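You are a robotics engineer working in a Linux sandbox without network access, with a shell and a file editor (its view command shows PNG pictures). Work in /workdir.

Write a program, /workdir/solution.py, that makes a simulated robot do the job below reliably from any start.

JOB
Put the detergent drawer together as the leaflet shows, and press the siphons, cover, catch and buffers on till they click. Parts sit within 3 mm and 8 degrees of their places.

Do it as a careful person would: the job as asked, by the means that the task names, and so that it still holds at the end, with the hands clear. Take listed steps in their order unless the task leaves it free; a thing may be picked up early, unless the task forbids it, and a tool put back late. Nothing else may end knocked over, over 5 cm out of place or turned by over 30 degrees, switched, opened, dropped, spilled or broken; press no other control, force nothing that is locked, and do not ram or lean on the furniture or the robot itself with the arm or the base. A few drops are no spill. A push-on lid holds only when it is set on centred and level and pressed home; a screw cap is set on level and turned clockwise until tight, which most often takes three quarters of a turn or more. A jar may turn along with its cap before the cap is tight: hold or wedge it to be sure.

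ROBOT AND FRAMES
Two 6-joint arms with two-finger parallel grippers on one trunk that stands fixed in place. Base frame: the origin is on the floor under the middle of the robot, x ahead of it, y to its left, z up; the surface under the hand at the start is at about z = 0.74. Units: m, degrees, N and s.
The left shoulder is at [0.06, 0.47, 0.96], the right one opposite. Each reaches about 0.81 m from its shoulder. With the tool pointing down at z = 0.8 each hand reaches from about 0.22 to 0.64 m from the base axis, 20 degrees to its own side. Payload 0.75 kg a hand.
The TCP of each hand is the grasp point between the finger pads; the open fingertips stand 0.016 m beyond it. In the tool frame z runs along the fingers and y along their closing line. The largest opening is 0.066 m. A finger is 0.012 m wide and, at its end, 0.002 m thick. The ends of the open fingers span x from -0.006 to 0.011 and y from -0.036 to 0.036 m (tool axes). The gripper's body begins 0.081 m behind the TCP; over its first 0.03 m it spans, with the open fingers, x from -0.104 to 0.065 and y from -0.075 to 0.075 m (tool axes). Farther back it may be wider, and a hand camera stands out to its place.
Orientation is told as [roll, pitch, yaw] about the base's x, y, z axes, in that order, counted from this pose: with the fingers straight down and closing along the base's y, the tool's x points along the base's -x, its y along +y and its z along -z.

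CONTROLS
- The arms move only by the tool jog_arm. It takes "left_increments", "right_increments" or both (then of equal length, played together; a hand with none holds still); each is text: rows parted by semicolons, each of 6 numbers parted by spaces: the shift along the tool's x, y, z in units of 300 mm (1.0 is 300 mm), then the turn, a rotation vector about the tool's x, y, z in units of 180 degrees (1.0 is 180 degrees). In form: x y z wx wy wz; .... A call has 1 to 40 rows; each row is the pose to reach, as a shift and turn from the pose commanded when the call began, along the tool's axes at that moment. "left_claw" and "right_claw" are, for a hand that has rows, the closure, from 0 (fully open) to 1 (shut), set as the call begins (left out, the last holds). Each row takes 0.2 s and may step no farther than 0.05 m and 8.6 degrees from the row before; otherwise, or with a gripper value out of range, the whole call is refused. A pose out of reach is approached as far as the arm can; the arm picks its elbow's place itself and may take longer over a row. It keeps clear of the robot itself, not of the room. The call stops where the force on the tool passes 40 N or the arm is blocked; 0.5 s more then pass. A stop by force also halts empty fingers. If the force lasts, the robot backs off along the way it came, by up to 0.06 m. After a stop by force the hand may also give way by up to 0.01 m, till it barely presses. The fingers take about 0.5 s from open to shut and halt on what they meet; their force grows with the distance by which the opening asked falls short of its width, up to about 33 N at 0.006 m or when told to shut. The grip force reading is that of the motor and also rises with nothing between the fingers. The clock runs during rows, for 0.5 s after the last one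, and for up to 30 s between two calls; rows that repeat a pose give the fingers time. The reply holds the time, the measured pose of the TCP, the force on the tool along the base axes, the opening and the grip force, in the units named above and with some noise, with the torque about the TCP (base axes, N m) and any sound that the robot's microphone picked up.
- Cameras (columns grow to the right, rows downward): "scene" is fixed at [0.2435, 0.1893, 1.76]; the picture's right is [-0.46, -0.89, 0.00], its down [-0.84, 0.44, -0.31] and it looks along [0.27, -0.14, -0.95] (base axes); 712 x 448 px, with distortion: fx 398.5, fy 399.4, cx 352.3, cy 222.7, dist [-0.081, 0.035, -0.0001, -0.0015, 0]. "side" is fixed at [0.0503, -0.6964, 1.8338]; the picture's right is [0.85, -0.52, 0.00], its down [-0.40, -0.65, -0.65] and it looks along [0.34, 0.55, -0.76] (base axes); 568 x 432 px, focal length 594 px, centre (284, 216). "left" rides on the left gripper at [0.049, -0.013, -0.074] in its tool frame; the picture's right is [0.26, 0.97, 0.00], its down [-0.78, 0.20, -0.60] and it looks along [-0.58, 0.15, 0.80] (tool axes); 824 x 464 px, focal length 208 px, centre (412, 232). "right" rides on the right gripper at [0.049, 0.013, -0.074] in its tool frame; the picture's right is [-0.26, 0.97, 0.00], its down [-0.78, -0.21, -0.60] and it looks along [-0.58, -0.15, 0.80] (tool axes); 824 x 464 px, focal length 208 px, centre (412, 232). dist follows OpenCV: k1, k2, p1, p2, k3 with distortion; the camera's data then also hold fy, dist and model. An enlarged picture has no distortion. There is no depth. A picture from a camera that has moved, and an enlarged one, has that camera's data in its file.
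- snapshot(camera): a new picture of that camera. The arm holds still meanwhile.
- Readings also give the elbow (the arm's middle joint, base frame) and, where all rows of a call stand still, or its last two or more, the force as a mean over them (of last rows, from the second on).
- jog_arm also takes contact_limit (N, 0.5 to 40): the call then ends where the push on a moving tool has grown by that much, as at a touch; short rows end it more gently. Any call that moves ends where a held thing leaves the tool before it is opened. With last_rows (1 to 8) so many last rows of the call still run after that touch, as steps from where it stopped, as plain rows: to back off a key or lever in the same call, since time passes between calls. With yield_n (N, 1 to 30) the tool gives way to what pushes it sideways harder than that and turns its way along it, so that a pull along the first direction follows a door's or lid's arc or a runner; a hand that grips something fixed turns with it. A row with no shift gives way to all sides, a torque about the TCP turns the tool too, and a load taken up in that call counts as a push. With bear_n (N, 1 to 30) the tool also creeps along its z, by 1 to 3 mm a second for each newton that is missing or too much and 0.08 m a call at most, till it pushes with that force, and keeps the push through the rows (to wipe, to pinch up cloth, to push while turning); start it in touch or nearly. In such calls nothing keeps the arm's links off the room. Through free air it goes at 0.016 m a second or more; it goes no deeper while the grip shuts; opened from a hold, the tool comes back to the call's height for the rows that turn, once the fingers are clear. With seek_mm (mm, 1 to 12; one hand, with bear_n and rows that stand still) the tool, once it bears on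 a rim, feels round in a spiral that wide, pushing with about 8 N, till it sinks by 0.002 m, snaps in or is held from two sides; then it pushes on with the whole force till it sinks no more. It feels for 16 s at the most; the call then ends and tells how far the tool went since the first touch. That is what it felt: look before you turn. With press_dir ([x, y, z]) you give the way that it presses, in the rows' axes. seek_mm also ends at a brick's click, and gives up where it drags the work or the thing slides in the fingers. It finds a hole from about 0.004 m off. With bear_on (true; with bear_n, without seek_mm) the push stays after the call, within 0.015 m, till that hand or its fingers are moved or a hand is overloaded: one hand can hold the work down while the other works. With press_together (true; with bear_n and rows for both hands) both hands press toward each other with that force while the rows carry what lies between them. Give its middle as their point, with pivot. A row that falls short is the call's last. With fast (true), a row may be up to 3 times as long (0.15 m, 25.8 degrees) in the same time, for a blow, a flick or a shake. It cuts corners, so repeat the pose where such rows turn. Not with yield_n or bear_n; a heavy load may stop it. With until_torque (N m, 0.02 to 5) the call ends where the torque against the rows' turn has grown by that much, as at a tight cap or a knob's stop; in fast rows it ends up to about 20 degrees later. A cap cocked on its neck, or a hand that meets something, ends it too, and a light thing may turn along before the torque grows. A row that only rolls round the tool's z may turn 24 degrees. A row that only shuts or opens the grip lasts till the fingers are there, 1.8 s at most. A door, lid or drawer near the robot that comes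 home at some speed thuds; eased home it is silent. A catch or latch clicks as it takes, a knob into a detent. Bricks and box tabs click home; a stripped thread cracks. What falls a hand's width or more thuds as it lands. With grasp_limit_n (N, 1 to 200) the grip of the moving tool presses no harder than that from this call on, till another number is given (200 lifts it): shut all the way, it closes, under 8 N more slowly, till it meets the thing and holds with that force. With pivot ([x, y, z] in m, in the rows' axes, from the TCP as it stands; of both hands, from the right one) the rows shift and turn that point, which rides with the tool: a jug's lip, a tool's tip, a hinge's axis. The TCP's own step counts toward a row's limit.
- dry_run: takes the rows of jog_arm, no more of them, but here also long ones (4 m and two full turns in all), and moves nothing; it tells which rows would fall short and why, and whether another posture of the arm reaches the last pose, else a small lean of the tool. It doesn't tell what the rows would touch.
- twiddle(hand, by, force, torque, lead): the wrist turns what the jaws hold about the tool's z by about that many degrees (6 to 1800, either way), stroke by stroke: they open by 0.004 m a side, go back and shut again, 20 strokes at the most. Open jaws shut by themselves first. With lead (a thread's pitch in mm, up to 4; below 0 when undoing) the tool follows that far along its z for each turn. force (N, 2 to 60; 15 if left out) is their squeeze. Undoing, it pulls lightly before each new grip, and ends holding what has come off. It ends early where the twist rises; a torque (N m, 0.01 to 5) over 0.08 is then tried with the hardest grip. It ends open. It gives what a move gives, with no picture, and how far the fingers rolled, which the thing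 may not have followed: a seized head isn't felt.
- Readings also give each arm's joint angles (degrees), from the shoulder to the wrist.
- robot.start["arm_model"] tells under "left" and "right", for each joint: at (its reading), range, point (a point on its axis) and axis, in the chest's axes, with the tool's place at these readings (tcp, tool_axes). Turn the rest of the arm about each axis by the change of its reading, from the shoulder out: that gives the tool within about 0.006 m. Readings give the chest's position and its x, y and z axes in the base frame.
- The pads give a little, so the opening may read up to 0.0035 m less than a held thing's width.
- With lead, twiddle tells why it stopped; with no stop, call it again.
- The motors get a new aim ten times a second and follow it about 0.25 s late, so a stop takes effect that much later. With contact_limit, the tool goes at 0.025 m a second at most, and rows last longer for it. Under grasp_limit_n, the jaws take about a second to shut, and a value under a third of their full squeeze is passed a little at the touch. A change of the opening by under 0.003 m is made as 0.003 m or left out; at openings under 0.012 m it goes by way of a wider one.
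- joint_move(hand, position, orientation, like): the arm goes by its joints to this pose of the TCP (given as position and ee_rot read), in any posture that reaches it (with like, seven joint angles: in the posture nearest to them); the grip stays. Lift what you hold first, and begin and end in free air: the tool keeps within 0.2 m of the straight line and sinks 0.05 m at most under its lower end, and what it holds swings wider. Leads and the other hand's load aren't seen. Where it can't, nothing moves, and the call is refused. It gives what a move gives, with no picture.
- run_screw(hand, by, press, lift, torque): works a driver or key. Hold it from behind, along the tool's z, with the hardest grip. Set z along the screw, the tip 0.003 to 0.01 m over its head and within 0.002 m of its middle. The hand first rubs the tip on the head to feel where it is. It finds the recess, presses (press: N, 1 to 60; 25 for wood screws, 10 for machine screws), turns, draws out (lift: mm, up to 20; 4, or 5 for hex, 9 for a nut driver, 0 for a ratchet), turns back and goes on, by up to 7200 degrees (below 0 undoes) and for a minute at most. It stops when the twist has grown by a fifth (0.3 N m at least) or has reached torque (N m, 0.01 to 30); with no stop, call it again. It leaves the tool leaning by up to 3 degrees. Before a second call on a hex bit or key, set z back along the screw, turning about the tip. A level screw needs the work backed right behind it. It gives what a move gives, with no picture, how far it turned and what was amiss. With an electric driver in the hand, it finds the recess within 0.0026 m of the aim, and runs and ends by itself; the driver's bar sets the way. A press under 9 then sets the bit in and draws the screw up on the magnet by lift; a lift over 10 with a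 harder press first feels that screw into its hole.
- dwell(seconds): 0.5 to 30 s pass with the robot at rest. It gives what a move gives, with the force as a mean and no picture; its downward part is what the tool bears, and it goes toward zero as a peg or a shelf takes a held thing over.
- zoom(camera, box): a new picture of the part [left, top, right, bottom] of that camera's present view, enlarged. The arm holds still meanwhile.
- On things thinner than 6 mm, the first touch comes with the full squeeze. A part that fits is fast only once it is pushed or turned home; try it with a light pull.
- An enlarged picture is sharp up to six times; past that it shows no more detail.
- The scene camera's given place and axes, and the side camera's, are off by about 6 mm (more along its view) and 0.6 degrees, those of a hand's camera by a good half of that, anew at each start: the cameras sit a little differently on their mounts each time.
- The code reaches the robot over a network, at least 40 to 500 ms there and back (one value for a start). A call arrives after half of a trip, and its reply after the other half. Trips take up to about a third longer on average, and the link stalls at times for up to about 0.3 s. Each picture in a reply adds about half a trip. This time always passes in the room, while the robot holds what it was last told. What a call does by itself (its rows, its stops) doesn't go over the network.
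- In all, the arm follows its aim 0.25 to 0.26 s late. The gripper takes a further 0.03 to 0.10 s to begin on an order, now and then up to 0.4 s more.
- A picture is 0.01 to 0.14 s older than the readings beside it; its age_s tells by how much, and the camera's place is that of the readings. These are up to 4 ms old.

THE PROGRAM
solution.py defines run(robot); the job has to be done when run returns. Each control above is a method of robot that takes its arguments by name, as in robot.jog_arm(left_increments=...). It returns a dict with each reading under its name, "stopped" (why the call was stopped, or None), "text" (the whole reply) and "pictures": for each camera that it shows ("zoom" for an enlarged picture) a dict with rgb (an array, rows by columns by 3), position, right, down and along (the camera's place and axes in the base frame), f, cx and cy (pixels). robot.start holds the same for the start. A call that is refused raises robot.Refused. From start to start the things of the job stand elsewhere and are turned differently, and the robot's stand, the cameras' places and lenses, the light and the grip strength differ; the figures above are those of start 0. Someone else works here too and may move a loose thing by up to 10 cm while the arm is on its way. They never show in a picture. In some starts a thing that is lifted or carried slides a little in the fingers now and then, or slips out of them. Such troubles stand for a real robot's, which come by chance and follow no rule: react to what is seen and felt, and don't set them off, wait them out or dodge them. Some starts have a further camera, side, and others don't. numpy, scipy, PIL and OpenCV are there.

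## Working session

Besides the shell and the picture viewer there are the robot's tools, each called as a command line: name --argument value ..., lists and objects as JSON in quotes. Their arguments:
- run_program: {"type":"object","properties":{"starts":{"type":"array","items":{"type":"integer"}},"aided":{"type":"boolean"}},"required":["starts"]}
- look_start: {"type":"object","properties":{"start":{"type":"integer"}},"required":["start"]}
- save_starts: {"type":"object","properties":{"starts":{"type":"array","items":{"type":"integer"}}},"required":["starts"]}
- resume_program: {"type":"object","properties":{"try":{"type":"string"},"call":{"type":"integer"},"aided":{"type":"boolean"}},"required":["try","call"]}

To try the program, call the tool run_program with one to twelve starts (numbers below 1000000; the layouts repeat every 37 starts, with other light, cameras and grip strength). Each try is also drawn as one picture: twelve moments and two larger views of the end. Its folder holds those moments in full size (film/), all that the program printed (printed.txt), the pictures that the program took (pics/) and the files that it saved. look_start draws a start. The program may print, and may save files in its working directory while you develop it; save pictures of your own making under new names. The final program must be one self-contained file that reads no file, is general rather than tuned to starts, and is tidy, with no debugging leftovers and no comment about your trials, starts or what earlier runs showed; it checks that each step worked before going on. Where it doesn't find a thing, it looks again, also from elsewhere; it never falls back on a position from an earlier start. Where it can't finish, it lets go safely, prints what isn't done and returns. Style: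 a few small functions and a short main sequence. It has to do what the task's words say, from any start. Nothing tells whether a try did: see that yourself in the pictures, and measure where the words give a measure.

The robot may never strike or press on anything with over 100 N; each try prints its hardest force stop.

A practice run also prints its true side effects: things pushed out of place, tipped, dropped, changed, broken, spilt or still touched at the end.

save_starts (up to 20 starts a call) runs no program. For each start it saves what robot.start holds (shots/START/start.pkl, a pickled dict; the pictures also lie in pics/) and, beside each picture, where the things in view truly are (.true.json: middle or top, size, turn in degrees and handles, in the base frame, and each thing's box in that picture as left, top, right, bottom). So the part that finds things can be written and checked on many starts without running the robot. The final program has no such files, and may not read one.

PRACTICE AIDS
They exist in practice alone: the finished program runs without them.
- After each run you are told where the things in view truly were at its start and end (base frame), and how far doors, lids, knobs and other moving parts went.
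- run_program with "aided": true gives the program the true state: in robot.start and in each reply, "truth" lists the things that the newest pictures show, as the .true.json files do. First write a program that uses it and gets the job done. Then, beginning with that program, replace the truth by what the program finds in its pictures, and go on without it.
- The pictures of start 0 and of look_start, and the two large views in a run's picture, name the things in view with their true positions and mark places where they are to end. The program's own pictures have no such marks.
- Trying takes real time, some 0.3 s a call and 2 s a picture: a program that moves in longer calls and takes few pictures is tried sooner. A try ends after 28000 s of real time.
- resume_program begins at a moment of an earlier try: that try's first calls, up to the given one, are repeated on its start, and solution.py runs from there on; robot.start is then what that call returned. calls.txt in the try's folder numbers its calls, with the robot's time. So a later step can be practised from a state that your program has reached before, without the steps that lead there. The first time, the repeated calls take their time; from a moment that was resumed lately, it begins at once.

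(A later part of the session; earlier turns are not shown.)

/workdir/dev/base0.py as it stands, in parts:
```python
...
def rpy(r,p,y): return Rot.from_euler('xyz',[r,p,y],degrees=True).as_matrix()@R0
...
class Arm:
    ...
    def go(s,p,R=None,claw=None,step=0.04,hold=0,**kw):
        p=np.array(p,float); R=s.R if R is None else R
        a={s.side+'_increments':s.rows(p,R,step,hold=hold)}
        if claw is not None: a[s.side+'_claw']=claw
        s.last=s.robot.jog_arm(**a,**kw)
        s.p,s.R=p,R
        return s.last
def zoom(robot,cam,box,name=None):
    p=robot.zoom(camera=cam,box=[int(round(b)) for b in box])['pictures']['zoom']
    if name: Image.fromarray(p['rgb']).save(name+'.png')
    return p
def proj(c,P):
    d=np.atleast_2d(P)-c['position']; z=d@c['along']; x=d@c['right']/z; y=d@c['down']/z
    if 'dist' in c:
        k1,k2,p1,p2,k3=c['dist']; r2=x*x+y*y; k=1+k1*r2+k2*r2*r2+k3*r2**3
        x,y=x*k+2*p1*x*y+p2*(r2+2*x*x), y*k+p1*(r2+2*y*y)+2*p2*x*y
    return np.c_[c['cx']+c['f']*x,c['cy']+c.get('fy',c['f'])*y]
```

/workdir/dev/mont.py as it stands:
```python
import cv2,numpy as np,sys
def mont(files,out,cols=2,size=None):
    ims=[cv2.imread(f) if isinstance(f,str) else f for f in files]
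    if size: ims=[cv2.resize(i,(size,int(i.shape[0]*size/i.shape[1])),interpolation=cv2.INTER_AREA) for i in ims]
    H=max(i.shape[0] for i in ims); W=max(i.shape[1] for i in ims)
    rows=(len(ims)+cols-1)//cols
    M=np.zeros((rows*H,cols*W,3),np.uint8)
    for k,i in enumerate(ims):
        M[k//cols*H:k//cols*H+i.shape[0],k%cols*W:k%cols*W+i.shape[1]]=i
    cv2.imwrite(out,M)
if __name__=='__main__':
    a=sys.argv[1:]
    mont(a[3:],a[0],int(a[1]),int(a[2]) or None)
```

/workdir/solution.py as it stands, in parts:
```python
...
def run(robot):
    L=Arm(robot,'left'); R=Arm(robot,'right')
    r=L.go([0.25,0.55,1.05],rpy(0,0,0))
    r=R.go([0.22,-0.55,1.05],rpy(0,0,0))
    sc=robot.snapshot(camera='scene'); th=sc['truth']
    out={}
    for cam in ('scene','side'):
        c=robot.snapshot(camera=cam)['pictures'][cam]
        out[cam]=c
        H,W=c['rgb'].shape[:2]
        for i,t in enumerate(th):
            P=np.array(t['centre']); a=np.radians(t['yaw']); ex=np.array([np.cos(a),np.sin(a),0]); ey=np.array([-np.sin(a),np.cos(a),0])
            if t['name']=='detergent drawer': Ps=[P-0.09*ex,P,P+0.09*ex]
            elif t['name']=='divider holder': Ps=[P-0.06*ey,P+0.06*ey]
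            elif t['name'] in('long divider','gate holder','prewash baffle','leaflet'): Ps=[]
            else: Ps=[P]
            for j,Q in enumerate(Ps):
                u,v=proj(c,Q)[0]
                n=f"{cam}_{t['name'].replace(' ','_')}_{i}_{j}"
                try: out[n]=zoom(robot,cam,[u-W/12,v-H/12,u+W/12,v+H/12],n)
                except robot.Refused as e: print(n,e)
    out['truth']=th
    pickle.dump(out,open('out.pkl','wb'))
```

View /workdir/v/b.png

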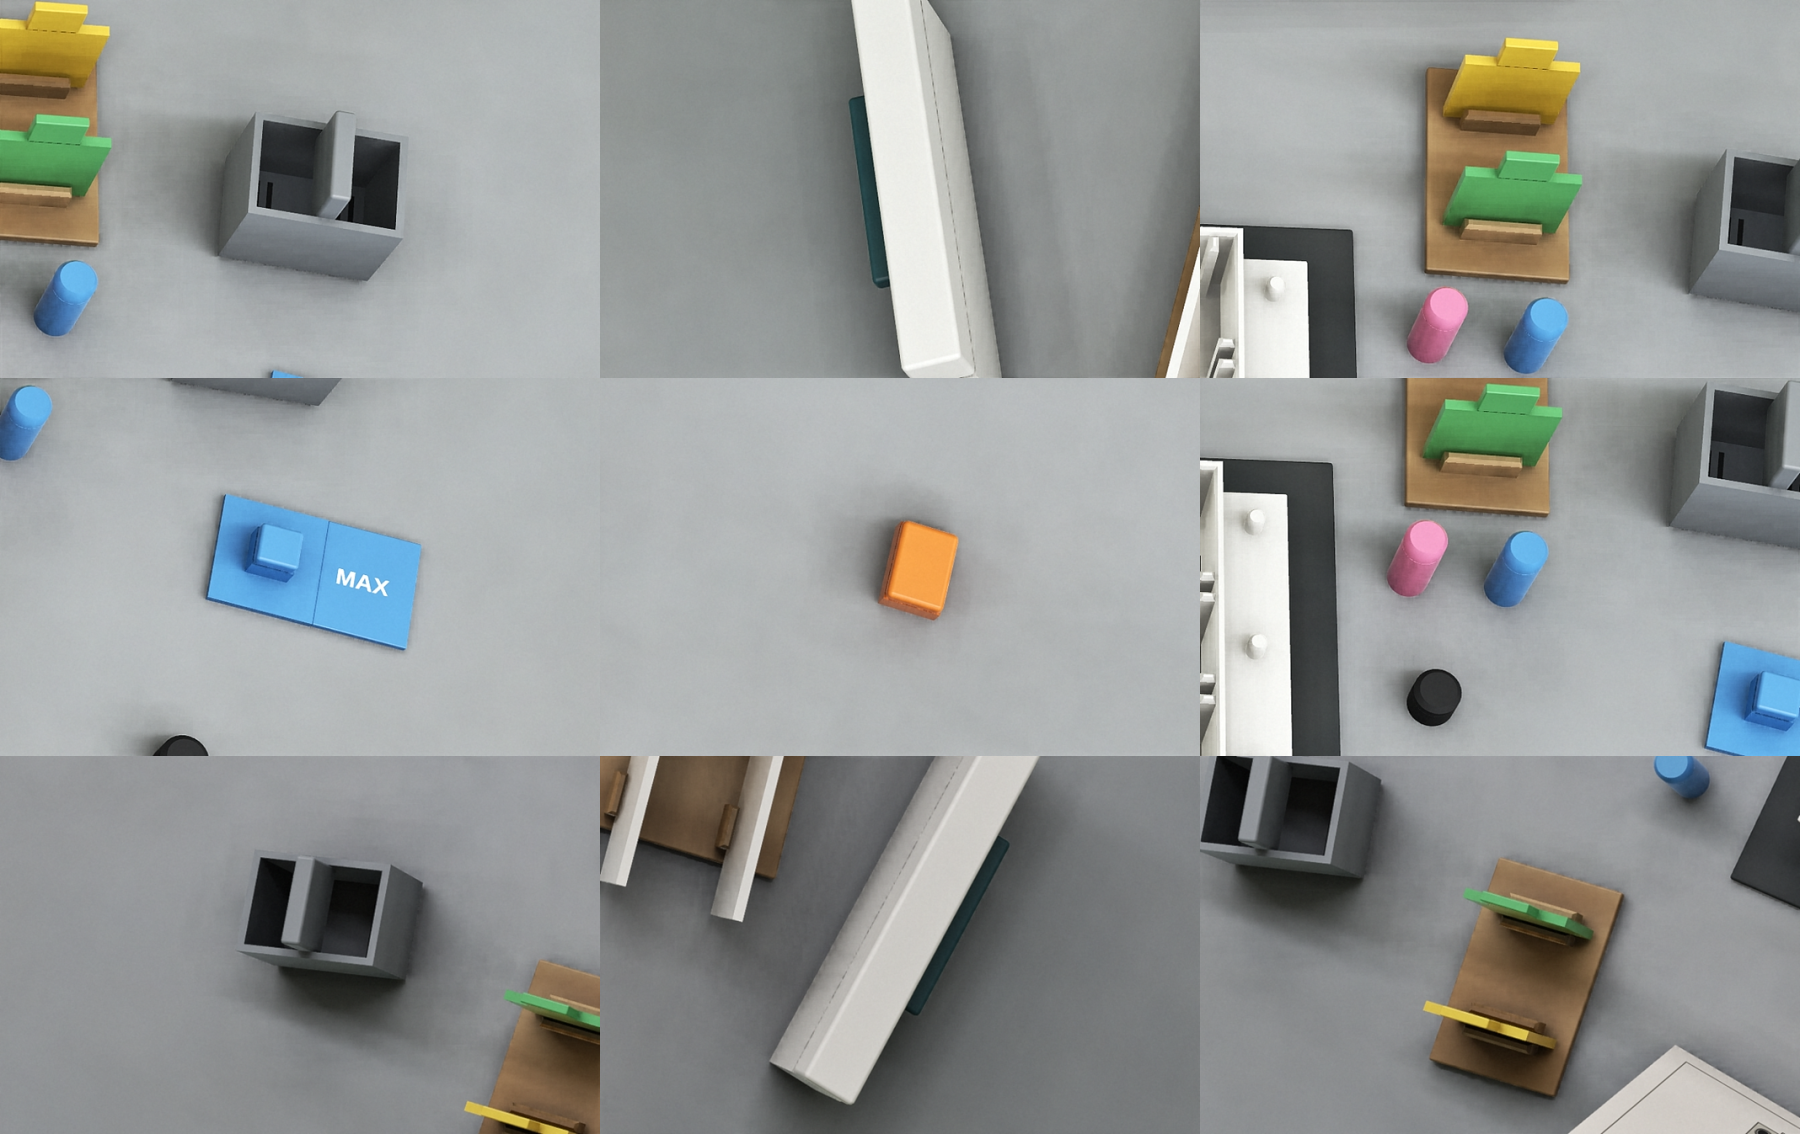

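```bash
cd /workdir; cat dev/base0.py > solution.py; cat >> solution.py <<'E'
def run(robot):
    L=Arm(robot,'left'); R=Arm(robot,'right')
    r=L.go([0.25,0.55,1.05],rpy(0,0,0))
    r=R.go([0.22,-0.55,1.05],rpy(0,0,0))
    th=robot.start['truth']
    out={}
    for cam in ('scene','side'):
        c=robot.snapshot(camera=cam)['pictures'][cam]
        out[cam]=c
        H,W=c['rgb'].shape[:2]
        for i,t in enumerate(th):
            P=np.array(t['centre']); a=np.radians(t['yaw']); ex=np.array([np.cos(a),np.sin(a),0]); ey=np.array([-np.sin(a),np.cos(a),0])
            if t['name']=='detergent drawer': Ps=[P-0.07*ex,P+0.07*ex]
            elif t['name']=='divider holder': Ps=[P-0.06*ey,P+0.06*ey]
            else: Ps=[]
            for j,Q in enumerate(Ps):
                u,v=proj(c,Q)[0]
                n=f"{cam}_{t['name'].replace(' ','_')}_{j}"
                try: out[n]=zoom(robot,cam,[u-W/11,v-H/11,u+W/11,v+H/11],n)
                except robot.Refused as e: print(n,e)
    out['truth']=th
    pickle.dump(out,open('out.pkl','wb'))
E
```

```text
(no output)
```

run_program --starts '[5,14,1]' --aided true

```text
start 5: the program ran to its end; ended at 8 s after 12 calls; force stops 0; side effects: none; picture: runs/006_start5/film.png
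truly, at the start (base frame, m): long divider middle [0.578, 0.282, 0.768], turned -6.0 degrees; long divider middle [0.573, 0.234, 0.768], turned -6.0 degrees; liquid gate middle [0.648, -0.202, 0.776], turned -92.0 degrees; prewash baffle middle [0.695, -0.203, 0.776], turned -92.0 degrees; powder sieve middle [0.64, -0.307, 0.771], turned -98.0 degrees; drawer front middle [0.593, 0.406, 0.77], turned -73.0 degrees; blue siphon middle [0.595, -0.211, 0.76], turned -70.0 degrees; pink siphon middle [0.598, -0.173, 0.76], turned -87.0 degrees; softener cover middle [0.545, -0.325, 0.749], turned -103.0 degrees; rubber buffer middle [0.546, -0.18, 0.748], turned -125.0 degrees; rubber buffer middle [0.465, -0.266, 0.748], turned -62.0 degrees; release catch middle [0.356, -0.167, 0.749], turned -105.0 degrees; detergent drawer middle [0.55, 0.018, 0.773], turned -90.0 degrees; divider holder middle [0.575, 0.261, 0.748], turned -96.0 degrees
truly, at the end (base frame, m): long divider middle [0.578, 0.282, 0.768], turned -6.0 degrees; long divider middle [0.573, 0.234, 0.768], turned -6.0 degrees; liquid gate middle [0.648, -0.202, 0.776], turned -92.0 degrees; prewash baffle middle [0.695, -0.203, 0.776], turned -92.0 degrees; powder sieve middle [0.64, -0.307, 0.771], turned -98.0 degrees; drawer front middle [0.593, 0.406, 0.77], turned -73.0 degrees; blue siphon middle [0.595, -0.211, 0.76], turned -70.0 degrees; pink siphon middle [0.598, -0.173, 0.76], turned -87.0 degrees; softener cover middle [0.545, -0.325, 0.749], turned -103.0 degrees; rubber buffer middle [0.546, -0.18, 0.748], turned -125.0 degrees; rubber buffer middle [0.465, -0.266, 0.748], turned -62.0 degrees; release catch middle [0.356, -0.167, 0.749], turned -105.0 degrees

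start 14: the program ran to its end; ended at 8 s after 12 calls; force stops 0; side effects: none; picture: runs/006_start14/film.png
truly, at the start (base frame, m): long divider middle [0.553, 0.193, 0.768], turned 7.0 degrees; long divider middle [0.559, 0.145, 0.768], turned 7.0 degrees; liquid gate middle [0.693, -0.309, 0.776], turned -83.0 degrees; prewash baffle middle [0.741, -0.303, 0.776], turned -83.0 degrees; powder sieve middle [0.695, -0.423, 0.771], turned -73.0 degrees; drawer front middle [0.629, 0.279, 0.77], turned -98.0 degrees; blue siphon middle [0.613, -0.279, 0.76], turned -66.0 degrees; pink siphon middle [0.418, -0.215, 0.76], turned -112.0 degrees; softener cover middle [0.582, -0.449, 0.749], turned -82.0 degrees; rubber buffer middle [0.474, -0.295, 0.748], turned -118.0 degrees; rubber buffer middle [0.427, -0.278, 0.748], turned -65.0 degrees; release catch middle [0.487, -0.426, 0.749], turned -112.0 degrees; detergent drawer middle [0.55, -0.082, 0.773], turned -90.0 degrees; divider holder middle [0.556, 0.172, 0.748], turned -83.0 degrees
truly, at the end (base frame, m): long divider middle [0.553, 0.193, 0.768], turned 7.0 degrees; long divider middle [0.559, 0.145, 0.768], turned 7.0 degrees; liquid gate middle [0.693, -0.309, 0.776], turned -83.0 degrees; prewash baffle middle [0.741, -0.303, 0.776], turned -83.0 degrees; powder sieve middle [0.695, -0.423, 0.771], turned -73.0 degrees; drawer front middle [0.629, 0.279, 0.77], turned -98.0 degrees; blue siphon middle [0.613, -0.279, 0.76], turned -66.0 degrees; pink siphon middle [0.418, -0.215, 0.76], turned -112.0 degrees; softener cover middle [0.582, -0.449, 0.749], turned -82.0 degrees; rubber buffer middle [0.474, -0.295, 0.748], turned -118.0 degrees; rubber buffer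 middle [0.427, -0.278, 0.748], turned -65.0 degrees; release catch middle [0.487, -0.426, 0.749], turned -112.0 degrees

start 1: the program ran to its end; ended at 10 s after 12 calls; force stops 0; side effects: none; picture: runs/006_start1/film.png
truly, at the start (base frame, m): long divider middle [0.529, 0.188, 0.768], turned 3.0 degrees; long divider middle [0.532, 0.14, 0.768], turned 3.0 degrees; liquid gate middle [0.675, -0.268, 0.776], turned -110.0 degrees; prewash baffle middle [0.72, -0.285, 0.776], turned -110.0 degrees; powder sieve middle [0.75, -0.383, 0.771], turned -96.0 degrees; drawer front middle [0.652, 0.301, 0.77], turned -97.0 degrees; blue siphon middle [0.526, -0.273, 0.76], turned -96.0 degrees; pink siphon middle [0.532, -0.314, 0.76], turned -59.0 degrees; softener cover middle [0.571, -0.405, 0.749], turned -76.0 degrees; rubber buffer middle [0.399, -0.246, 0.748], turned -63.0 degrees; rubber buffer middle [0.389, -0.316, 0.748], turned -121.0 degrees; release catch middle [0.478, -0.402, 0.749], turned -88.0 degrees; detergent drawer middle [0.55, -0.082, 0.773], turned -90.0 degrees; divider holder middle [0.531, 0.166, 0.748], turned -87.0 degrees; gate holder middle [0.697, -0.276, 0.748], turned -110.0 degrees
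truly, at the end (base frame, m): long divider middle [0.529, 0.188, 0.768], turned 3.0 degrees; long divider middle [0.532, 0.14, 0.768], turned 3.0 degrees; liquid gate middle [0.675, -0.268, 0.776], turned -110.0 degrees; prewash baffle middle [0.72, -0.285, 0.776], turned -110.0 degrees; powder sieve middle [0.75, -0.383, 0.771], turned -96.0 degrees; drawer front middle [0.652, 0.301, 0.77], turned -97.0 degrees; blue siphon middle [0.526, -0.273, 0.76], turned -96.0 degrees; pink siphon middle [0.532, -0.314, 0.76], turned -59.0 degrees; softener cover middle [0.571, -0.405, 0.749], turned -76.0 degrees; rubber buffer middle [0.399, -0.246, 0.748], turned -63.0 degrees; rubber buffer middle [0.389, -0.316, 0.748], turned -121.0 degrees; release catch middle [0.478, -0.402, 0.749], turned -88.0 degrees
```

```bash
cd /workdir; python3 dev/mont.py v/a.png 2 0 runs/006_start5/scene_det*.png runs/006_start14/scene_det*.png runs/006_start14/scene_div*.png
```

```text
(no output)
```

View /workdir/v/a.png

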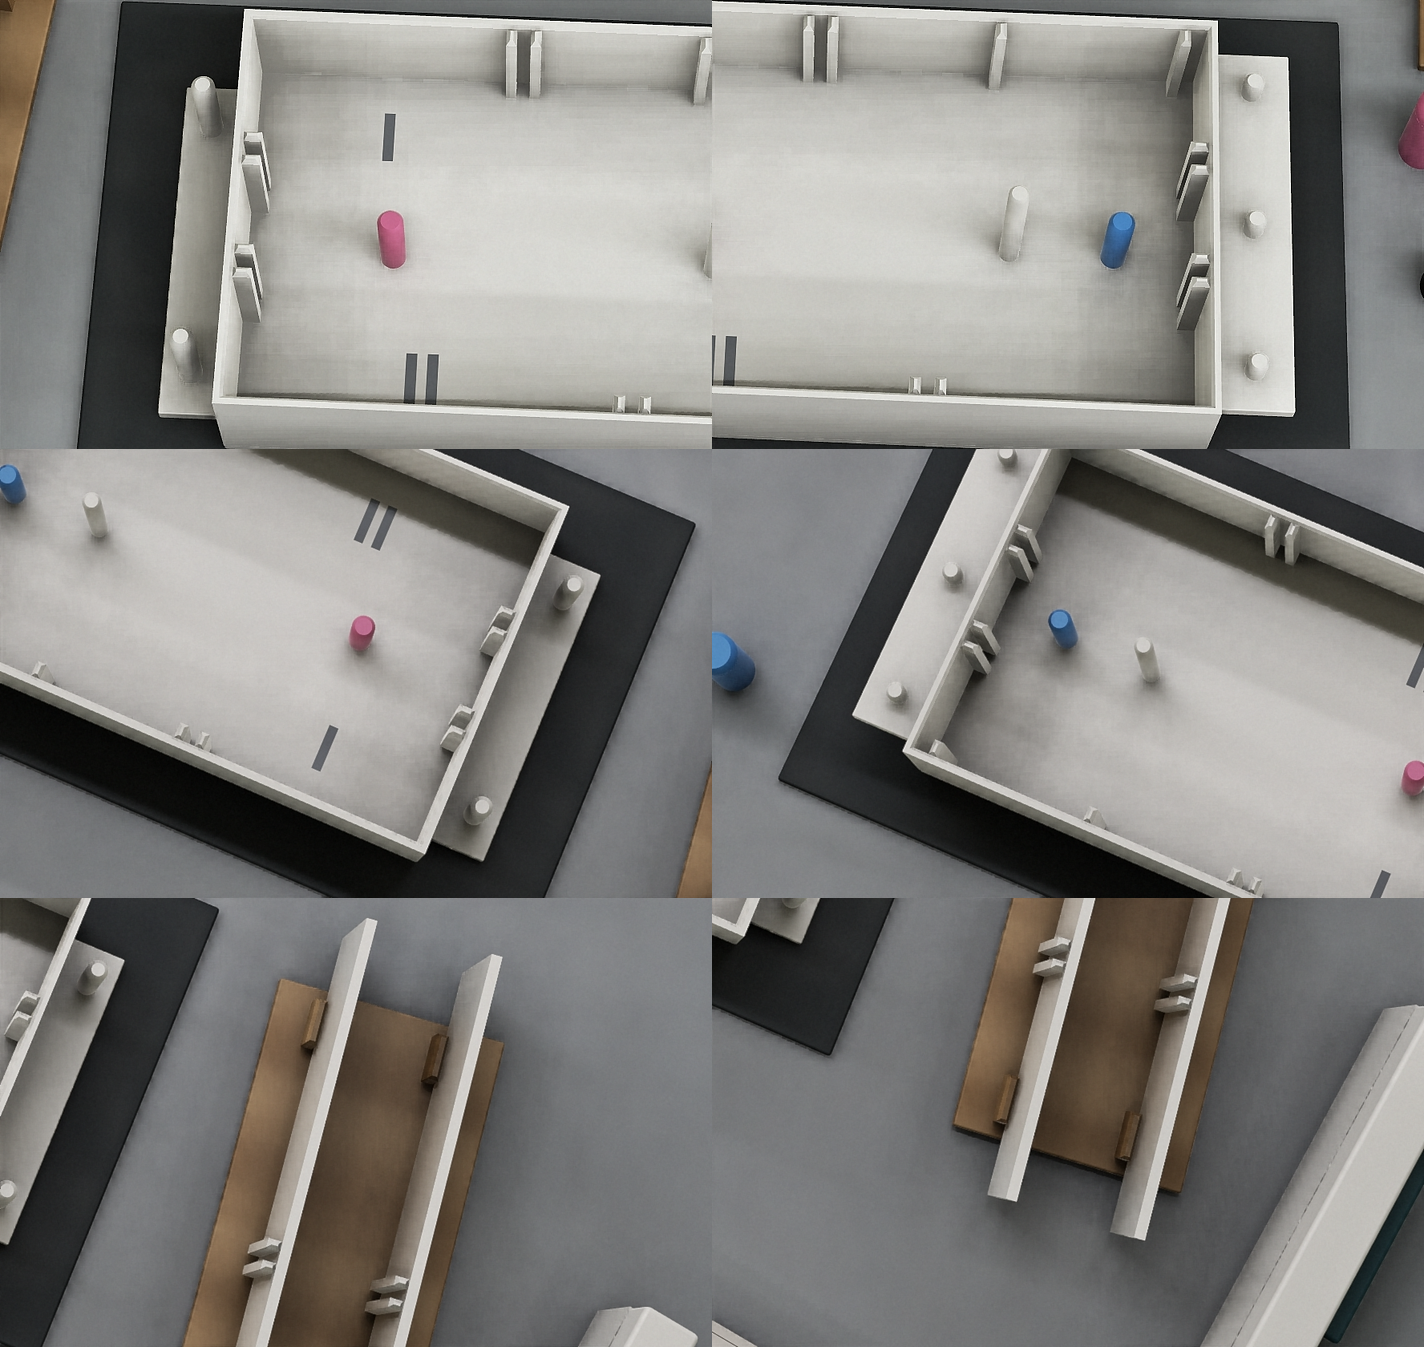

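```bash
cd /workdir; cat > dev/tri.py <<'E'
import pickle,numpy as np,cv2,sys
sys.path.insert(0,'dev')
from base0 import proj
def ray(c,u,v):
    d=c['along']+(u-c['cx'])/c['f']*c['right']+(v-c['cy'])/c['f']*c['down']; return d/np.linalg.norm(d)
def onz(c,u,v,z):
    d=ray(c,u,v); return c['position']+d*(z-c['position'][2])/d[2]
def height(c,foot,u,v):
    d=ray(c,u,v); t=(foot[:2]-c['position'][:2])@d[:2]/(d[:2]@d[:2]); return c['position'][2]+t*d[2]
E
python3 -c "
import sys; sys.path.insert(0,'dev')
from tri import *
np.set_printoptions(precision=1,suppress=True)
o=pickle.load(open('runs/006_start5/out.pkl','rb'))
a=o['scene_detergent_drawer_0']; b=o['scene_detergent_drawer_1']
def D(P): return np.array([-(P[1]-0.02),P[0]-0.55,P[2]-0.743])*1000
for n,c,u,v,z in [('rimFL',a,244,9,.803),('rimNL',a,213,404,.803),('rimFR',b,506,21,.803),('rimNR',b,510,413,.803),
  ('flangeF far',a,188,88,.747),('flangeF near',a,159,413,.747),('flangeR far',b,576,57,.747),('flangeR near',b,583,413,.747),
  ('floor FL',a,262,75,.746),('mat FL',a,122,2,.743),('mat FR',b,626,23,.743),
  ('pink foot',a,394,257,.746),('blue foot',b,401,257,.746),('white foot',b,298,252,.746),('mark1',a,390,114,.746),('mark1',a,388,161,.746),('mark2',a,412,354,.746),('mark2',a,433,355,.746)]:
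    print(n,D(onz(c,u,v,z)))
"
python3 dev/mont.py v/a.png 2 0 runs/006_start5/side_det*.png runs/006_start1/scene_det*.png runs/006_start5/side_div*.png
```

```text
rimFL [-108.4   64.1   60. ]
rimNL [-107.8  -75.1   60. ]
rimFR [120.4  64.9  60. ]
rimNR [120.4 -73.8  60. ]
flangeF far [-131.7   58.6    4. ]
flangeF near [-131.6  -61.3    4. ]
flangeR far [153.   78.1   4. ]
flangeR near [153.  -54.8   4. ]
floor FL [-106.1   65.3    3. ]
mat FL [-158.6   92.8   -0. ]
mat FR [171.8  94.2  -0. ]
pink foot [-55.6  -1.1   3. ]
blue foot [91.  -0.6  3. ]
white foot [55.1 -0.5  3. ]
mark1 [-60.1  52.4   3. ]
mark1 [-59.8  34.6   3. ]
mark2 [-47.5 -36.    3. ]
mark2 [-40.3 -36.1   3. ]
```

View /workdir/v/a.png

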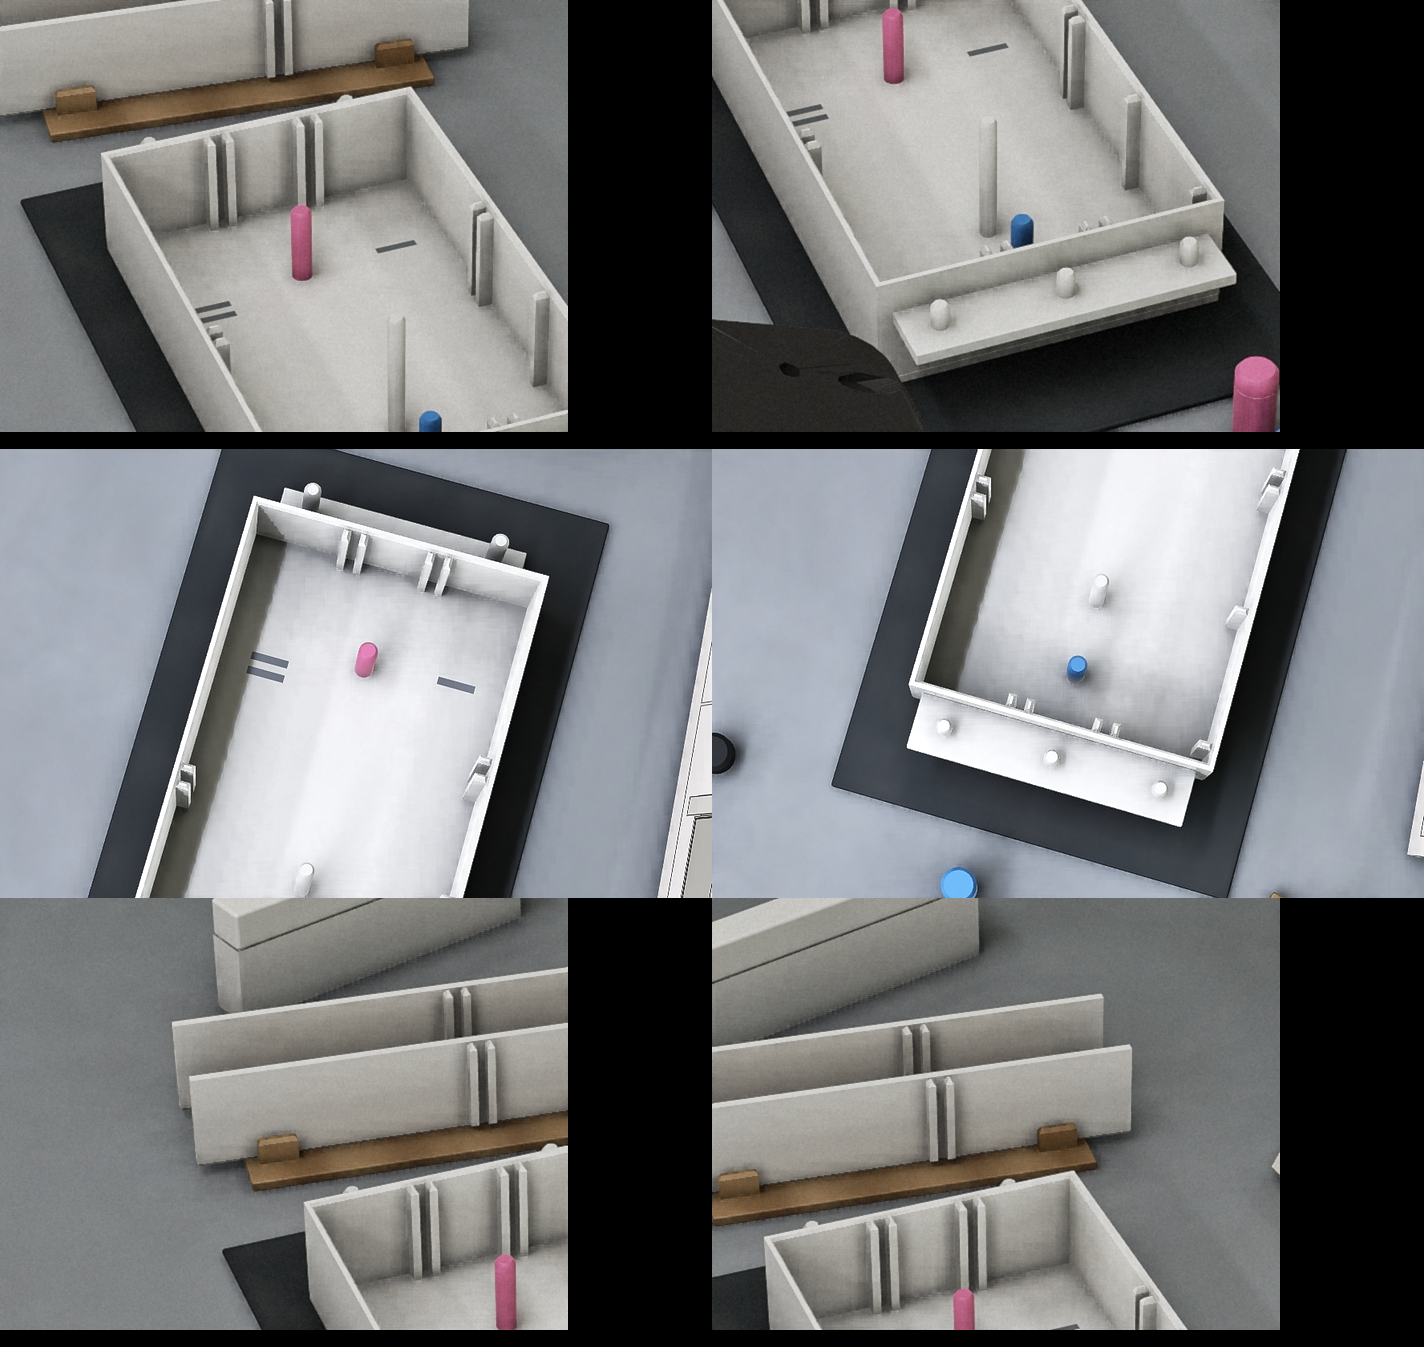

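```bash
cd /workdir; cat dev/base0.py > solution.py; cat >> solution.py <<'E'
def run(robot):
    A={'left':Arm(robot,'left'),'right':Arm(robot,'right')}
    home={'left':[0.25,0.5,1.0],'right':[0.22,-0.5,1.0]}
    for s in A: A[s].go(home[s],rpy(0,0,0))
    dr=[t for t in robot.start['truth'] if t['name']=='detergent drawer'][0]; C=np.array(dr['centre'])
    rng=np.random.default_rng(1)
    out=[]
    for s in A:
        a=A[s]; sg=1 if s=='left' else -1
        poses=[(-0.1,0.2*sg,0.95,0),(-0.1,0,0.95,0),(-0.05,0,0.87,0),(-0.03,0.08,0.85,0),(-0.03,-0.08,0.85,0),(0,0.05*sg,0.87,-45*sg),(0,0.1*sg,0.87,-90*sg),(0,0,0.85,-90*sg),(0,0.2*sg,0.88,-90*sg),(0.08,0.25*sg,0.9,-90*sg),(-0.12,0.25*sg,0.9,-45*sg),
               (-0.05,0,0.9,0),(0,0,0.87,45*sg),(0,-0.05*sg,0.87,90*sg),(0,0.03*sg,0.85,90*sg),(-0.1,0,0.92,0)]
        for dx,dy,z,yaw in poses:
            r=a.go([C[0]+dx,C[1]+dy,z],rpy(0,0,yaw),hold=1)
            p=robot.snapshot(camera=s)['pictures'][s]
            out.append(dict(side=s,cmd=(a.p,a.R),r={k:v for k,v in r.items() if k not in('pictures','truth')},pic=p))
            print(s,np.round(a.p,3),yaw,r['stopped'],r[s+'_position'],r[s+'_ee_rot'],r[s+'_force'])
        a.go(home[s],rpy(0,0,0))
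    pickle.dump(dict(out=out,start={k:v for k,v in robot.start.items() if k!='pictures'}),open('out.pkl','wb'))
E
```

```text
(no output)
```

run_program --starts '[0,1]' --aided true

```text
start 0: the program ran to its end; ended at 86 s after 68 calls; force stops 0; side effects: none; picture: runs/007_start0/film.png
truly, at the start (base frame, m): long divider middle [0.498, 0.311, 0.768], turned 2.0 degrees; long divider middle [0.5, 0.263, 0.768], turned 2.0 degrees; liquid gate middle [0.67, -0.213, 0.776], turned -85.0 degrees; prewash baffle middle [0.718, -0.208, 0.776], turned -85.0 degrees; powder sieve middle [0.634, -0.297, 0.771], turned -103.0 degrees; drawer front middle [0.596, 0.38, 0.77], turned -91.0 degrees; blue siphon middle [0.567, -0.186, 0.76], turned -105.0 degrees; pink siphon middle [0.53, -0.186, 0.76], turned -81.0 degrees; softener cover middle [0.551, -0.31, 0.749], turned -112.0 degrees; rubber buffer middle [0.416, -0.087, 0.748], turned -101.0 degrees; rubber buffer middle [0.483, -0.246, 0.748], turned -79.0 degrees; release catch middle [0.423, -0.254, 0.749], turned -89.0 degrees; divider holder middle [0.499, 0.289, 0.748], turned -88.0 degrees; detergent drawer middle [0.55, 0.018, 0.773], turned -90.0 degrees; gate holder middle [0.694, -0.211, 0.748], turned -85.0 degrees
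truly, at the end (base frame, m): long divider middle [0.498, 0.311, 0.768], turned 2.0 degrees; long divider middle [0.5, 0.263, 0.768], turned 2.0 degrees; liquid gate middle [0.67, -0.213, 0.776], turned -85.0 degrees; prewash baffle middle [0.718, -0.208, 0.776], turned -85.0 degrees; powder sieve middle [0.634, -0.297, 0.771], turned -103.0 degrees; drawer front middle [0.596, 0.38, 0.77], turned -91.0 degrees; blue siphon middle [0.567, -0.186, 0.76], turned -105.0 degrees; pink siphon middle [0.53, -0.186, 0.76], turned -81.0 degrees; softener cover middle [0.551, -0.31, 0.749], turned -112.0 degrees; rubber buffer middle [0.416, -0.087, 0.748], turned -101.0 degrees; rubber buffer middle [0.483, -0.246, 0.748], turned -79.0 degrees; release catch middle [0.423, -0.254, 0.749], turned -89.0 degrees
.55  0.118 0.87 ] -90 None [0.5074, 0.2375, 0.921] [-1.4, 0.4, -89.8] [16.4, -9.1, 0.5]
left [0.55  0.018 0.85 ] -90 None [0.5045, 0.1403, 0.9117] [-0.3, -0.1, -90.1] [-15.4, 11.6, -3.0]
left [0.55  0.218 0.88 ] -90 None [0.5071, 0.342, 0.9331] [-1.2, -0.2, -89.7] [14.4, -4.8, -0.6]
left [0.63  0.268 0.9  ] -90 None [0.5871, 0.3916, 0.9611] [-0.3, -0.6, -89.7] [-17.6, 2.4, -3.5]
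left [0.43  0.268 0.9  ] -45 None [0.3884, 0.3919, 0.9573] [-0.9, 0.2, -44.9] [10.4, -1.2, 0.9]
left [0.5   0.018 0.9  ] 0 None [0.4565, 0.1417, 0.961] [-0.1, 0.3, -0.5] [-11.2, 10.0, -4.0]
left [0.55  0.018 0.87 ] 45 None [0.5057, 0.1397, 0.9326] [-0.1, 0.1, 44.6] [-15.6, 11.1, -3.8]
left [ 0.55  -0.032  0.87 ] 90 None [0.5079, 0.0993, 0.9294] [0.2, 0.1, 83.7] [0.4, 0.2, 0.2]
left [0.55  0.048 0.85 ] 90 None [0.5144, 0.1793, 0.9003] [1.2, -0.5, 83.9] [18.4, -12.0, -0.5]
left [0.45  0.018 0.92 ] 0 None [0.4143, 0.1609, 0.9732] [0.4, 0.7, -6.0] [12.8, -9.5, 1.0]
right [ 0.45  -0.182  0.95 ] 0 None [0.4483, -0.1828, 0.9517] [0.2, 0.0, 0.2] [-11.3, -8.3, -3.6]
right [0.45  0.018 0.95 ] 0 None [0.4494, -0.0491, 0.9474] [-0.6, 0.4, 0.4] [2.6, 1.5, 0.3]
right [0.5   0.018 0.87 ] 0 None [0.4607, -0.049, 0.9357] [0.3, -0.4, 0.0] [-4.8, -4.6, 0.5]
right [0.52  0.098 0.85 ] 0 None [0.4606, -0.0493, 0.9327] [0.0, -0.1, 0.0] [-3.5, -3.1, 1.1]
right [ 0.52  -0.062  0.85 ] 0 None [0.4602, -0.2107, 0.9224] [-0.5, 0.8, -0.2] [15.0, 9.8, 0.0]
right [ 0.55  -0.032  0.87 ] 45 None [0.4891, -0.1832, 0.9508] [0.3, -0.2, 44.8] [-15.3, -10.2, -4.7]
right [ 0.55  -0.082  0.87 ] 90 None [0.489, -0.2298, 0.9404] [0.9, 0.2, 89.9] [17.3, 9.8, 0.6]
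right [0.55  0.018 0.85 ] 90 None [0.4856, -0.131, 0.9308] [0.0, -0.3, 90.3] [-16.4, -12.3, -3.6]
right [ 0.55  -0.182  0.88 ] 90 None [0.4899, -0.3311, 0.9513] [0.9, -0.3, 89.7] [15.4, 5.2, 1.3]
right [ 0.63  -0.232  0.9  ] 90 None [0.5674, -0.3826, 0.9772] [0.1, -0.7, 89.8] [-17.9, -2.1, -4.9]
right [ 0.43  -0.232  0.9  ] 45 None [0.3711, -0.3818, 0.9763] [0.6, 0.1, 45.0] [11.5, 2.3, 1.5]
right [0.5   0.018 0.9  ] 0 None [0.4376, -0.1319, 0.9799] [0.3, -0.3, 0.4] [-12.5, -11.9, -5.1]
right [0.55  0.018 0.87 ] -45 None [0.487, -0.13, 0.9505] [0.1, 0.0, -44.7] [-17.3, -13.9, -5.0]
right [0.55  0.068 0.87 ] -90 None [0.4892, -0.0844, 0.9544] [0.8, 0.6, -86.4] [-1.0, -1.3, 1.6]
right [ 0.55  -0.012  0.85 ] -90 None [0.4901, -0.1688, 0.9113] [-1.9, -1.2, -87.1] [3.6, 2.8, -4.1]
right [0.45  0.018 0.92 ] 0 None [0.3932, -0.1402, 0.99] [-0.5, 0.4, 2.9] [12.8, 12.3, 2.0]

start 1: the program ran to its end; ended at 84 s after 68 calls; force stops 1, the hardest at 40 N; side effects: none; picture: runs/007_start1/film.png
truly, at the start (base frame, m): long divider middle [0.529, 0.188, 0.768], turned 3.0 degrees; long divider middle [0.532, 0.14, 0.768], turned 3.0 degrees; liquid gate middle [0.675, -0.268, 0.776], turned -110.0 degrees; prewash baffle middle [0.72, -0.285, 0.776], turned -110.0 degrees; powder sieve middle [0.75, -0.383, 0.771], turned -96.0 degrees; drawer front middle [0.652, 0.301, 0.77], turned -97.0 degrees; blue siphon middle [0.526, -0.273, 0.76], turned -96.0 degrees; pink siphon middle [0.532, -0.314, 0.76], turned -59.0 degrees; softener cover middle [0.571, -0.405, 0.749], turned -76.0 degrees; rubber buffer middle [0.399, -0.246, 0.748], turned -63.0 degrees; rubber buffer middle [0.389, -0.316, 0.748], turned -121.0 degrees; release catch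 middle [0.478, -0.402, 0.749], turned -88.0 degrees; detergent drawer middle [0.55, -0.082, 0.773], turned -90.0 degrees; divider holder middle [0.531, 0.166, 0.748], turned -87.0 degrees; gate holder middle [0.697, -0.276, 0.748], turned -110.0 degrees
truly, at the end (base frame, m): long divider middle [0.529, 0.188, 0.768], turned 3.0 degrees; long divider middle [0.532, 0.14, 0.768], turned 3.0 degrees; liquid gate middle [0.675, -0.268, 0.776], turned -110.0 degrees; prewash baffle middle [0.72, -0.285, 0.776], turned -110.0 degrees; powder sieve middle [0.75, -0.383, 0.771], turned -96.0 degrees; drawer front middle [0.652, 0.301, 0.77], turned -97.0 degrees; blue siphon middle [0.526, -0.273, 0.76], turned -96.0 degrees; pink siphon middle [0.532, -0.314, 0.76], turned -59.0 degrees; softener cover middle [0.571, -0.405, 0.749], turned -76.0 degrees; rubber buffer middle [0.399, -0.246, 0.748], turned -63.0 degrees; rubber buffer middle [0.389, -0.316, 0.748], turned -121.0 degrees; release catch middle [0.478, -0.402, 0.749], turned -88.0 degrees
-89.9] [16.4, -8.6, -0.2]
left [ 0.55  -0.082  0.85 ] -90 None [0.5173, 0.1448, 0.894] [-0.2, -0.5, -90.2] [-13.8, 9.3, -2.3]
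left [0.55  0.118 0.88 ] -90 None [0.5185, 0.3437, 0.9124] [-1.2, -0.4, -89.7] [16.6, -4.2, 0.7]
left [0.63  0.168 0.9  ] -90 None [0.5973, 0.3963, 0.9399] [-0.3, -0.9, -89.6] [-21.1, 2.3, -4.0]
left [0.43  0.168 0.9  ] -45 None [0.3993, 0.3958, 0.9385] [-0.8, -0.3, -45.0] [11.5, -2.6, -0.2]
left [ 0.5   -0.082  0.9  ] 0 None [0.4689, 0.1474, 0.9456] [-0.6, -0.1, -0.3] [-15.0, 10.7, -4.1]
left [ 0.55  -0.082  0.87 ] 45 None [0.5179, 0.1456, 0.9147] [-0.3, 0.4, 44.8] [-17.5, 12.5, -2.7]
left [ 0.55  -0.132  0.87 ] 90 None [0.5189, 0.1045, 0.9156] [-0.5, 0.6, 83.6] [-11.3, 9.8, -1.9]
left [ 0.55  -0.052  0.85 ] 90 None [0.5266, 0.1871, 0.8794] [1.5, -0.1, 83.9] [19.2, -12.1, -0.8]
left [ 0.45  -0.082  0.92 ] 0 None [0.4261, 0.1639, 0.9544] [-0.1, 0.4, -6.0] [11.8, -9.5, -1.2]
right [ 0.45  -0.282  0.95 ] 0 None [0.4478, -0.2822, 0.949] [0.3, 0.0, 0.1] [-10.5, -4.7, -2.4]
right [ 0.45  -0.082  0.95 ] 0 None [0.4493, -0.0839, 0.9489] [-0.1, 0.0, 0.3] [-14.7, -14.2, -3.3]
right [ 0.5   -0.082  0.87 ] 0 None [0.4992, -0.0848, 0.8696] [-0.3, 0.1, -0.1] [-14.7, -13.7, -0.3]
right [ 0.52  -0.002  0.85 ] 0 None [0.5036, -0.0718, 0.8677] [0.0, -0.2, 0.2] [-6.4, -5.5, 0.1]
right [ 0.52  -0.162  0.85 ] 0 None [0.5021, -0.234, 0.8571] [-0.5, 0.9, -0.2] [15.8, 7.7, -3.0]
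right [ 0.55  -0.132  0.87 ] 45 None [0.533, -0.2028, 0.8859] [0.2, 0.0, 44.9] [-15.4, -8.1, -1.7]
right [ 0.55  -0.182  0.87 ] 90 None [0.5327, -0.251, 0.8751] [1.3, 0.4, 89.8] [18.0, 8.1, -1.3]
right [ 0.55  -0.082  0.85 ] 90 None [0.5311, -0.1503, 0.8666] [0.3, -0.1, 90.1] [-17.4, -10.9, -1.5]
right [ 0.55  -0.282  0.88 ] 90 None [0.5337, -0.3532, 0.8878] [1.1, 0.1, 89.7] [16.2, 3.1, -1.9]
right [ 0.63  -0.332  0.9  ] 90 None [0.6122, -0.4002, 0.9142] [0.3, -0.3, 89.8] [-20.9, -1.6, -3.2]
right [ 0.43  -0.332  0.9  ] 45 None [0.4144, -0.4018, 0.9119] [0.9, 0.4, 44.9] [11.9, 0.8, -1.5]
right [ 0.5   -0.082  0.9  ] 0 None [0.4826, -0.1511, 0.9166] [0.1, 0.0, 0.2] [-13.2, -9.7, -2.1]
right [ 0.55  -0.082  0.87 ] -45 None [0.5319, -0.1505, 0.8866] [-0.1, 0.0, -44.6] [-17.4, -11.8, -2.9]
right [ 0.55  -0.032  0.87 ] -90 None [0.5322, -0.1126, 0.8866] [-0.1, 0.0, -80.9] [-4.9, -4.1, 1.2]
right [ 0.55  -0.112  0.85 ] -90 None [0.5423, -0.193, 0.8533] [-1.2, -0.5, -81.2] [20.6, 12.6, -2.2]
right [ 0.45  -0.082  0.92 ] 0 None [0.441, -0.1763, 0.9284] [-0.5, 0.7, 8.4] [13.4, 10.6, -0.4]
```

```bash
cd /workdir; cat runs/007_start0/printed.txt | head -40; ls runs/007_start0/pics | head -20; python3 dev/mont.py v/a.png 2 0 runs/007_start0/pics/00{3,4,7,8}_left.png runs/007_start0/pics/01{0,5}_left.png
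```

```text
left [0.45  0.218 0.95 ] 0 None [0.4467, 0.2178, 0.9497] [-0.3, 0.2, 0.0] [-9.2, 7.0, -3.6]
left [0.45  0.018 0.95 ] 0 None [0.4487, 0.0464, 0.9507] [-0.1, 0.1, -0.2] [-4.8, 5.3, -0.3]
left [0.5   0.018 0.87 ] 0 None [0.4599, 0.0493, 0.936] [-0.3, -0.1, 0.2] [-0.5, 1.2, 2.5]
left [0.52  0.098 0.85 ] 0 None [0.4792, 0.1307, 0.9004] [0.9, 1.2, 0.3] [17.5, -14.2, 0.0]
left [ 0.52  -0.062  0.85 ] 0 None [0.4786, 0.0594, 0.9132] [-0.1, 0.1, -0.1] [-2.7, 3.9, 0.7]
left [0.55  0.068 0.87 ] -45 None [0.5098, 0.1905, 0.9207] [-0.5, 1.1, -44.8] [13.4, -8.7, -2.0]
left [0.55  0.118 0.87 ] -90 None [0.5074, 0.2375, 0.921] [-1.4, 0.4, -89.8] [16.4, -9.1, 0.5]
left [0.55  0.018 0.85 ] -90 None [0.5045, 0.1403, 0.9117] [-0.3, -0.1, -90.1] [-15.4, 11.6, -3.0]
left [0.55  0.218 0.88 ] -90 None [0.5071, 0.342, 0.9331] [-1.2, -0.2, -89.7] [14.4, -4.8, -0.6]
left [0.63  0.268 0.9  ] -90 None [0.5871, 0.3916, 0.9611] [-0.3, -0.6, -89.7] [-17.6, 2.4, -3.5]
left [0.43  0.268 0.9  ] -45 None [0.3884, 0.3919, 0.9573] [-0.9, 0.2, -44.9] [10.4, -1.2, 0.9]
left [0.5   0.018 0.9  ] 0 None [0.4565, 0.1417, 0.961] [-0.1, 0.3, -0.5] [-11.2, 10.0, -4.0]
left [0.55  0.018 0.87 ] 45 None [0.5057, 0.1397, 0.9326] [-0.1, 0.1, 44.6] [-15.6, 11.1, -3.8]
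left [ 0.55  -0.032  0.87 ] 90 None [0.5079, 0.0993, 0.9294] [0.2, 0.1, 83.7] [0.4, 0.2, 0.2]
left [0.55  0.048 0.85 ] 90 None [0.5144, 0.1793, 0.9003] [1.2, -0.5, 83.9] [18.4, -12.0, -0.5]
left [0.45  0.018 0.92 ] 0 None [0.4143, 0.1609, 0.9732] [0.4, 0.7, -6.0] [12.8, -9.5, 1.0]
right [ 0.45  -0.182  0.95 ] 0 None [0.4483, -0.1828, 0.9517] [0.2, 0.0, 0.2] [-11.3, -8.3, -3.6]
right [0.45  0.018 0.95 ] 0 None [0.4494, -0.0491, 0.9474] [-0.6, 0.4, 0.4] [2.6, 1.5, 0.3]
right [0.5   0.018 0.87 ] 0 None [0.4607, -0.049, 0.9357] [0.3, -0.4, 0.0] [-4.8, -4.6, 0.5]
right [0.52  0.098 0.85 ] 0 None [0.4606, -0.0493, 0.9327] [0.0, -0.1, 0.0] [-3.5, -3.1, 1.1]
right [ 0.52  -0.062  0.85 ] 0 None [0.4602, -0.2107, 0.9224] [-0.5, 0.8, -0.2] [15.0, 9.8, 0.0]
right [ 0.55  -0.032  0.87 ] 45 None [0.4891, -0.1832, 0.9508] [0.3, -0.2, 44.8] [-15.3, -10.2, -4.7]
right [ 0.55  -0.082  0.87 ] 90 None [0.489, -0.2298, 0.9404] [0.9, 0.2, 89.9] [17.3, 9.8, 0.6]
right [0.55  0.018 0.85 ] 90 None [0.4856, -0.131, 0.9308] [0.0, -0.3, 90.3] [-16.4, -12.3, -3.6]
right [ 0.55  -0.182  0.88 ] 90 None [0.4899, -0.3311, 0.9513] [0.9, -0.3, 89.7] [15.4, 5.2, 1.3]
right [ 0.63  -0.232  0.9  ] 90 None [0.5674, -0.3826, 0.9772] [0.1, -0.7, 89.8] [-17.9, -2.1, -4.9]
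right [ 0.43  -0.232  0.9  ] 45 None [0.3711, -0.3818, 0.9763] [0.6, 0.1, 45.0] [11.5, 2.3, 1.5]
right [0.5   0.018 0.9  ] 0 None [0.4376, -0.1319, 0.9799] [0.3, -0.3, 0.4] [-12.5, -11.9, -5.1]
right [0.55  0.018 0.87 ] -45 None [0.487, -0.13, 0.9505] [0.1, 0.0, -44.7] [-17.3, -13.9, -5.0]
right [0.55  0.068 0.87 ] -90 None [0.4892, -0.0844, 0.9544] [0.8, 0.6, -86.4] [-1.0, -1.3, 1.6]
right [ 0.55  -0.012  0.85 ] -90 None [0.4901, -0.1688, 0.9113] [-1.9, -1.2, -87.1] [3.6, 2.8, -4.1]
right [0.45  0.018 0.92 ] 0 None [0.3932, -0.1402, 0.99] [-0.5, 0.4, 2.9] [12.8, 12.3, 2.0]
000_left.json
000_left.png
000_right.json
000_right.png
000_scene.json
000_scene.png
000_side.json
000_side.png
005_left.json
005_left.png
007_left.json
007_left.png
010_left.json
010_left.png
012_left.json
012_left.png
014_left.json
014_left.png
017_left.json
017_left.png[ WARN:0@0.009] global loadsave.cpp:275 findDecoder imread_('runs/007_start0/pics/003_left.png'): can't open/read file: check file path/integrity
[ WARN:0@0.009] global loadsave.cpp:275 findDecoder imread_('runs/007_start0/pics/004_left.png'): can't open/read file: check file path/integrity
[ WARN:0@0.025] global loadsave.cpp:275 findDecoder imread_('runs/007_start0/pics/008_left.png'): can't open/read file: check file path/integrity
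[ WARN:0@0.039] global loadsave.cpp:275 findDecoder imread_('runs/007_start0/pics/015_left.png'): can't open/read file: check file path/integrity
Traceback (most recent call last):
  File "/workdir/dev/mont.py", line 13, in <module>
    mont(a[3:],a[0],int(a[1]),int(a[2]) or None)
    ~~~~^^^^^^^^^^^^^^^^^^^^^^^^^^^^^^^^^^^^^^^^
  File "/workdir/dev/mont.py", line 5, in mont
    H=max(i.shape[0] for i in ims); W=max(i.shape[1] for i in ims)
  File "/workdir/dev/mont.py", line 5, in <genexpr>
    H=max(i.shape[0] for i in ims); W=max(i.shape[1] for i in ims)
          ^^^^^^^
AttributeError: 'NoneType' object has no attribute 'shape'
```

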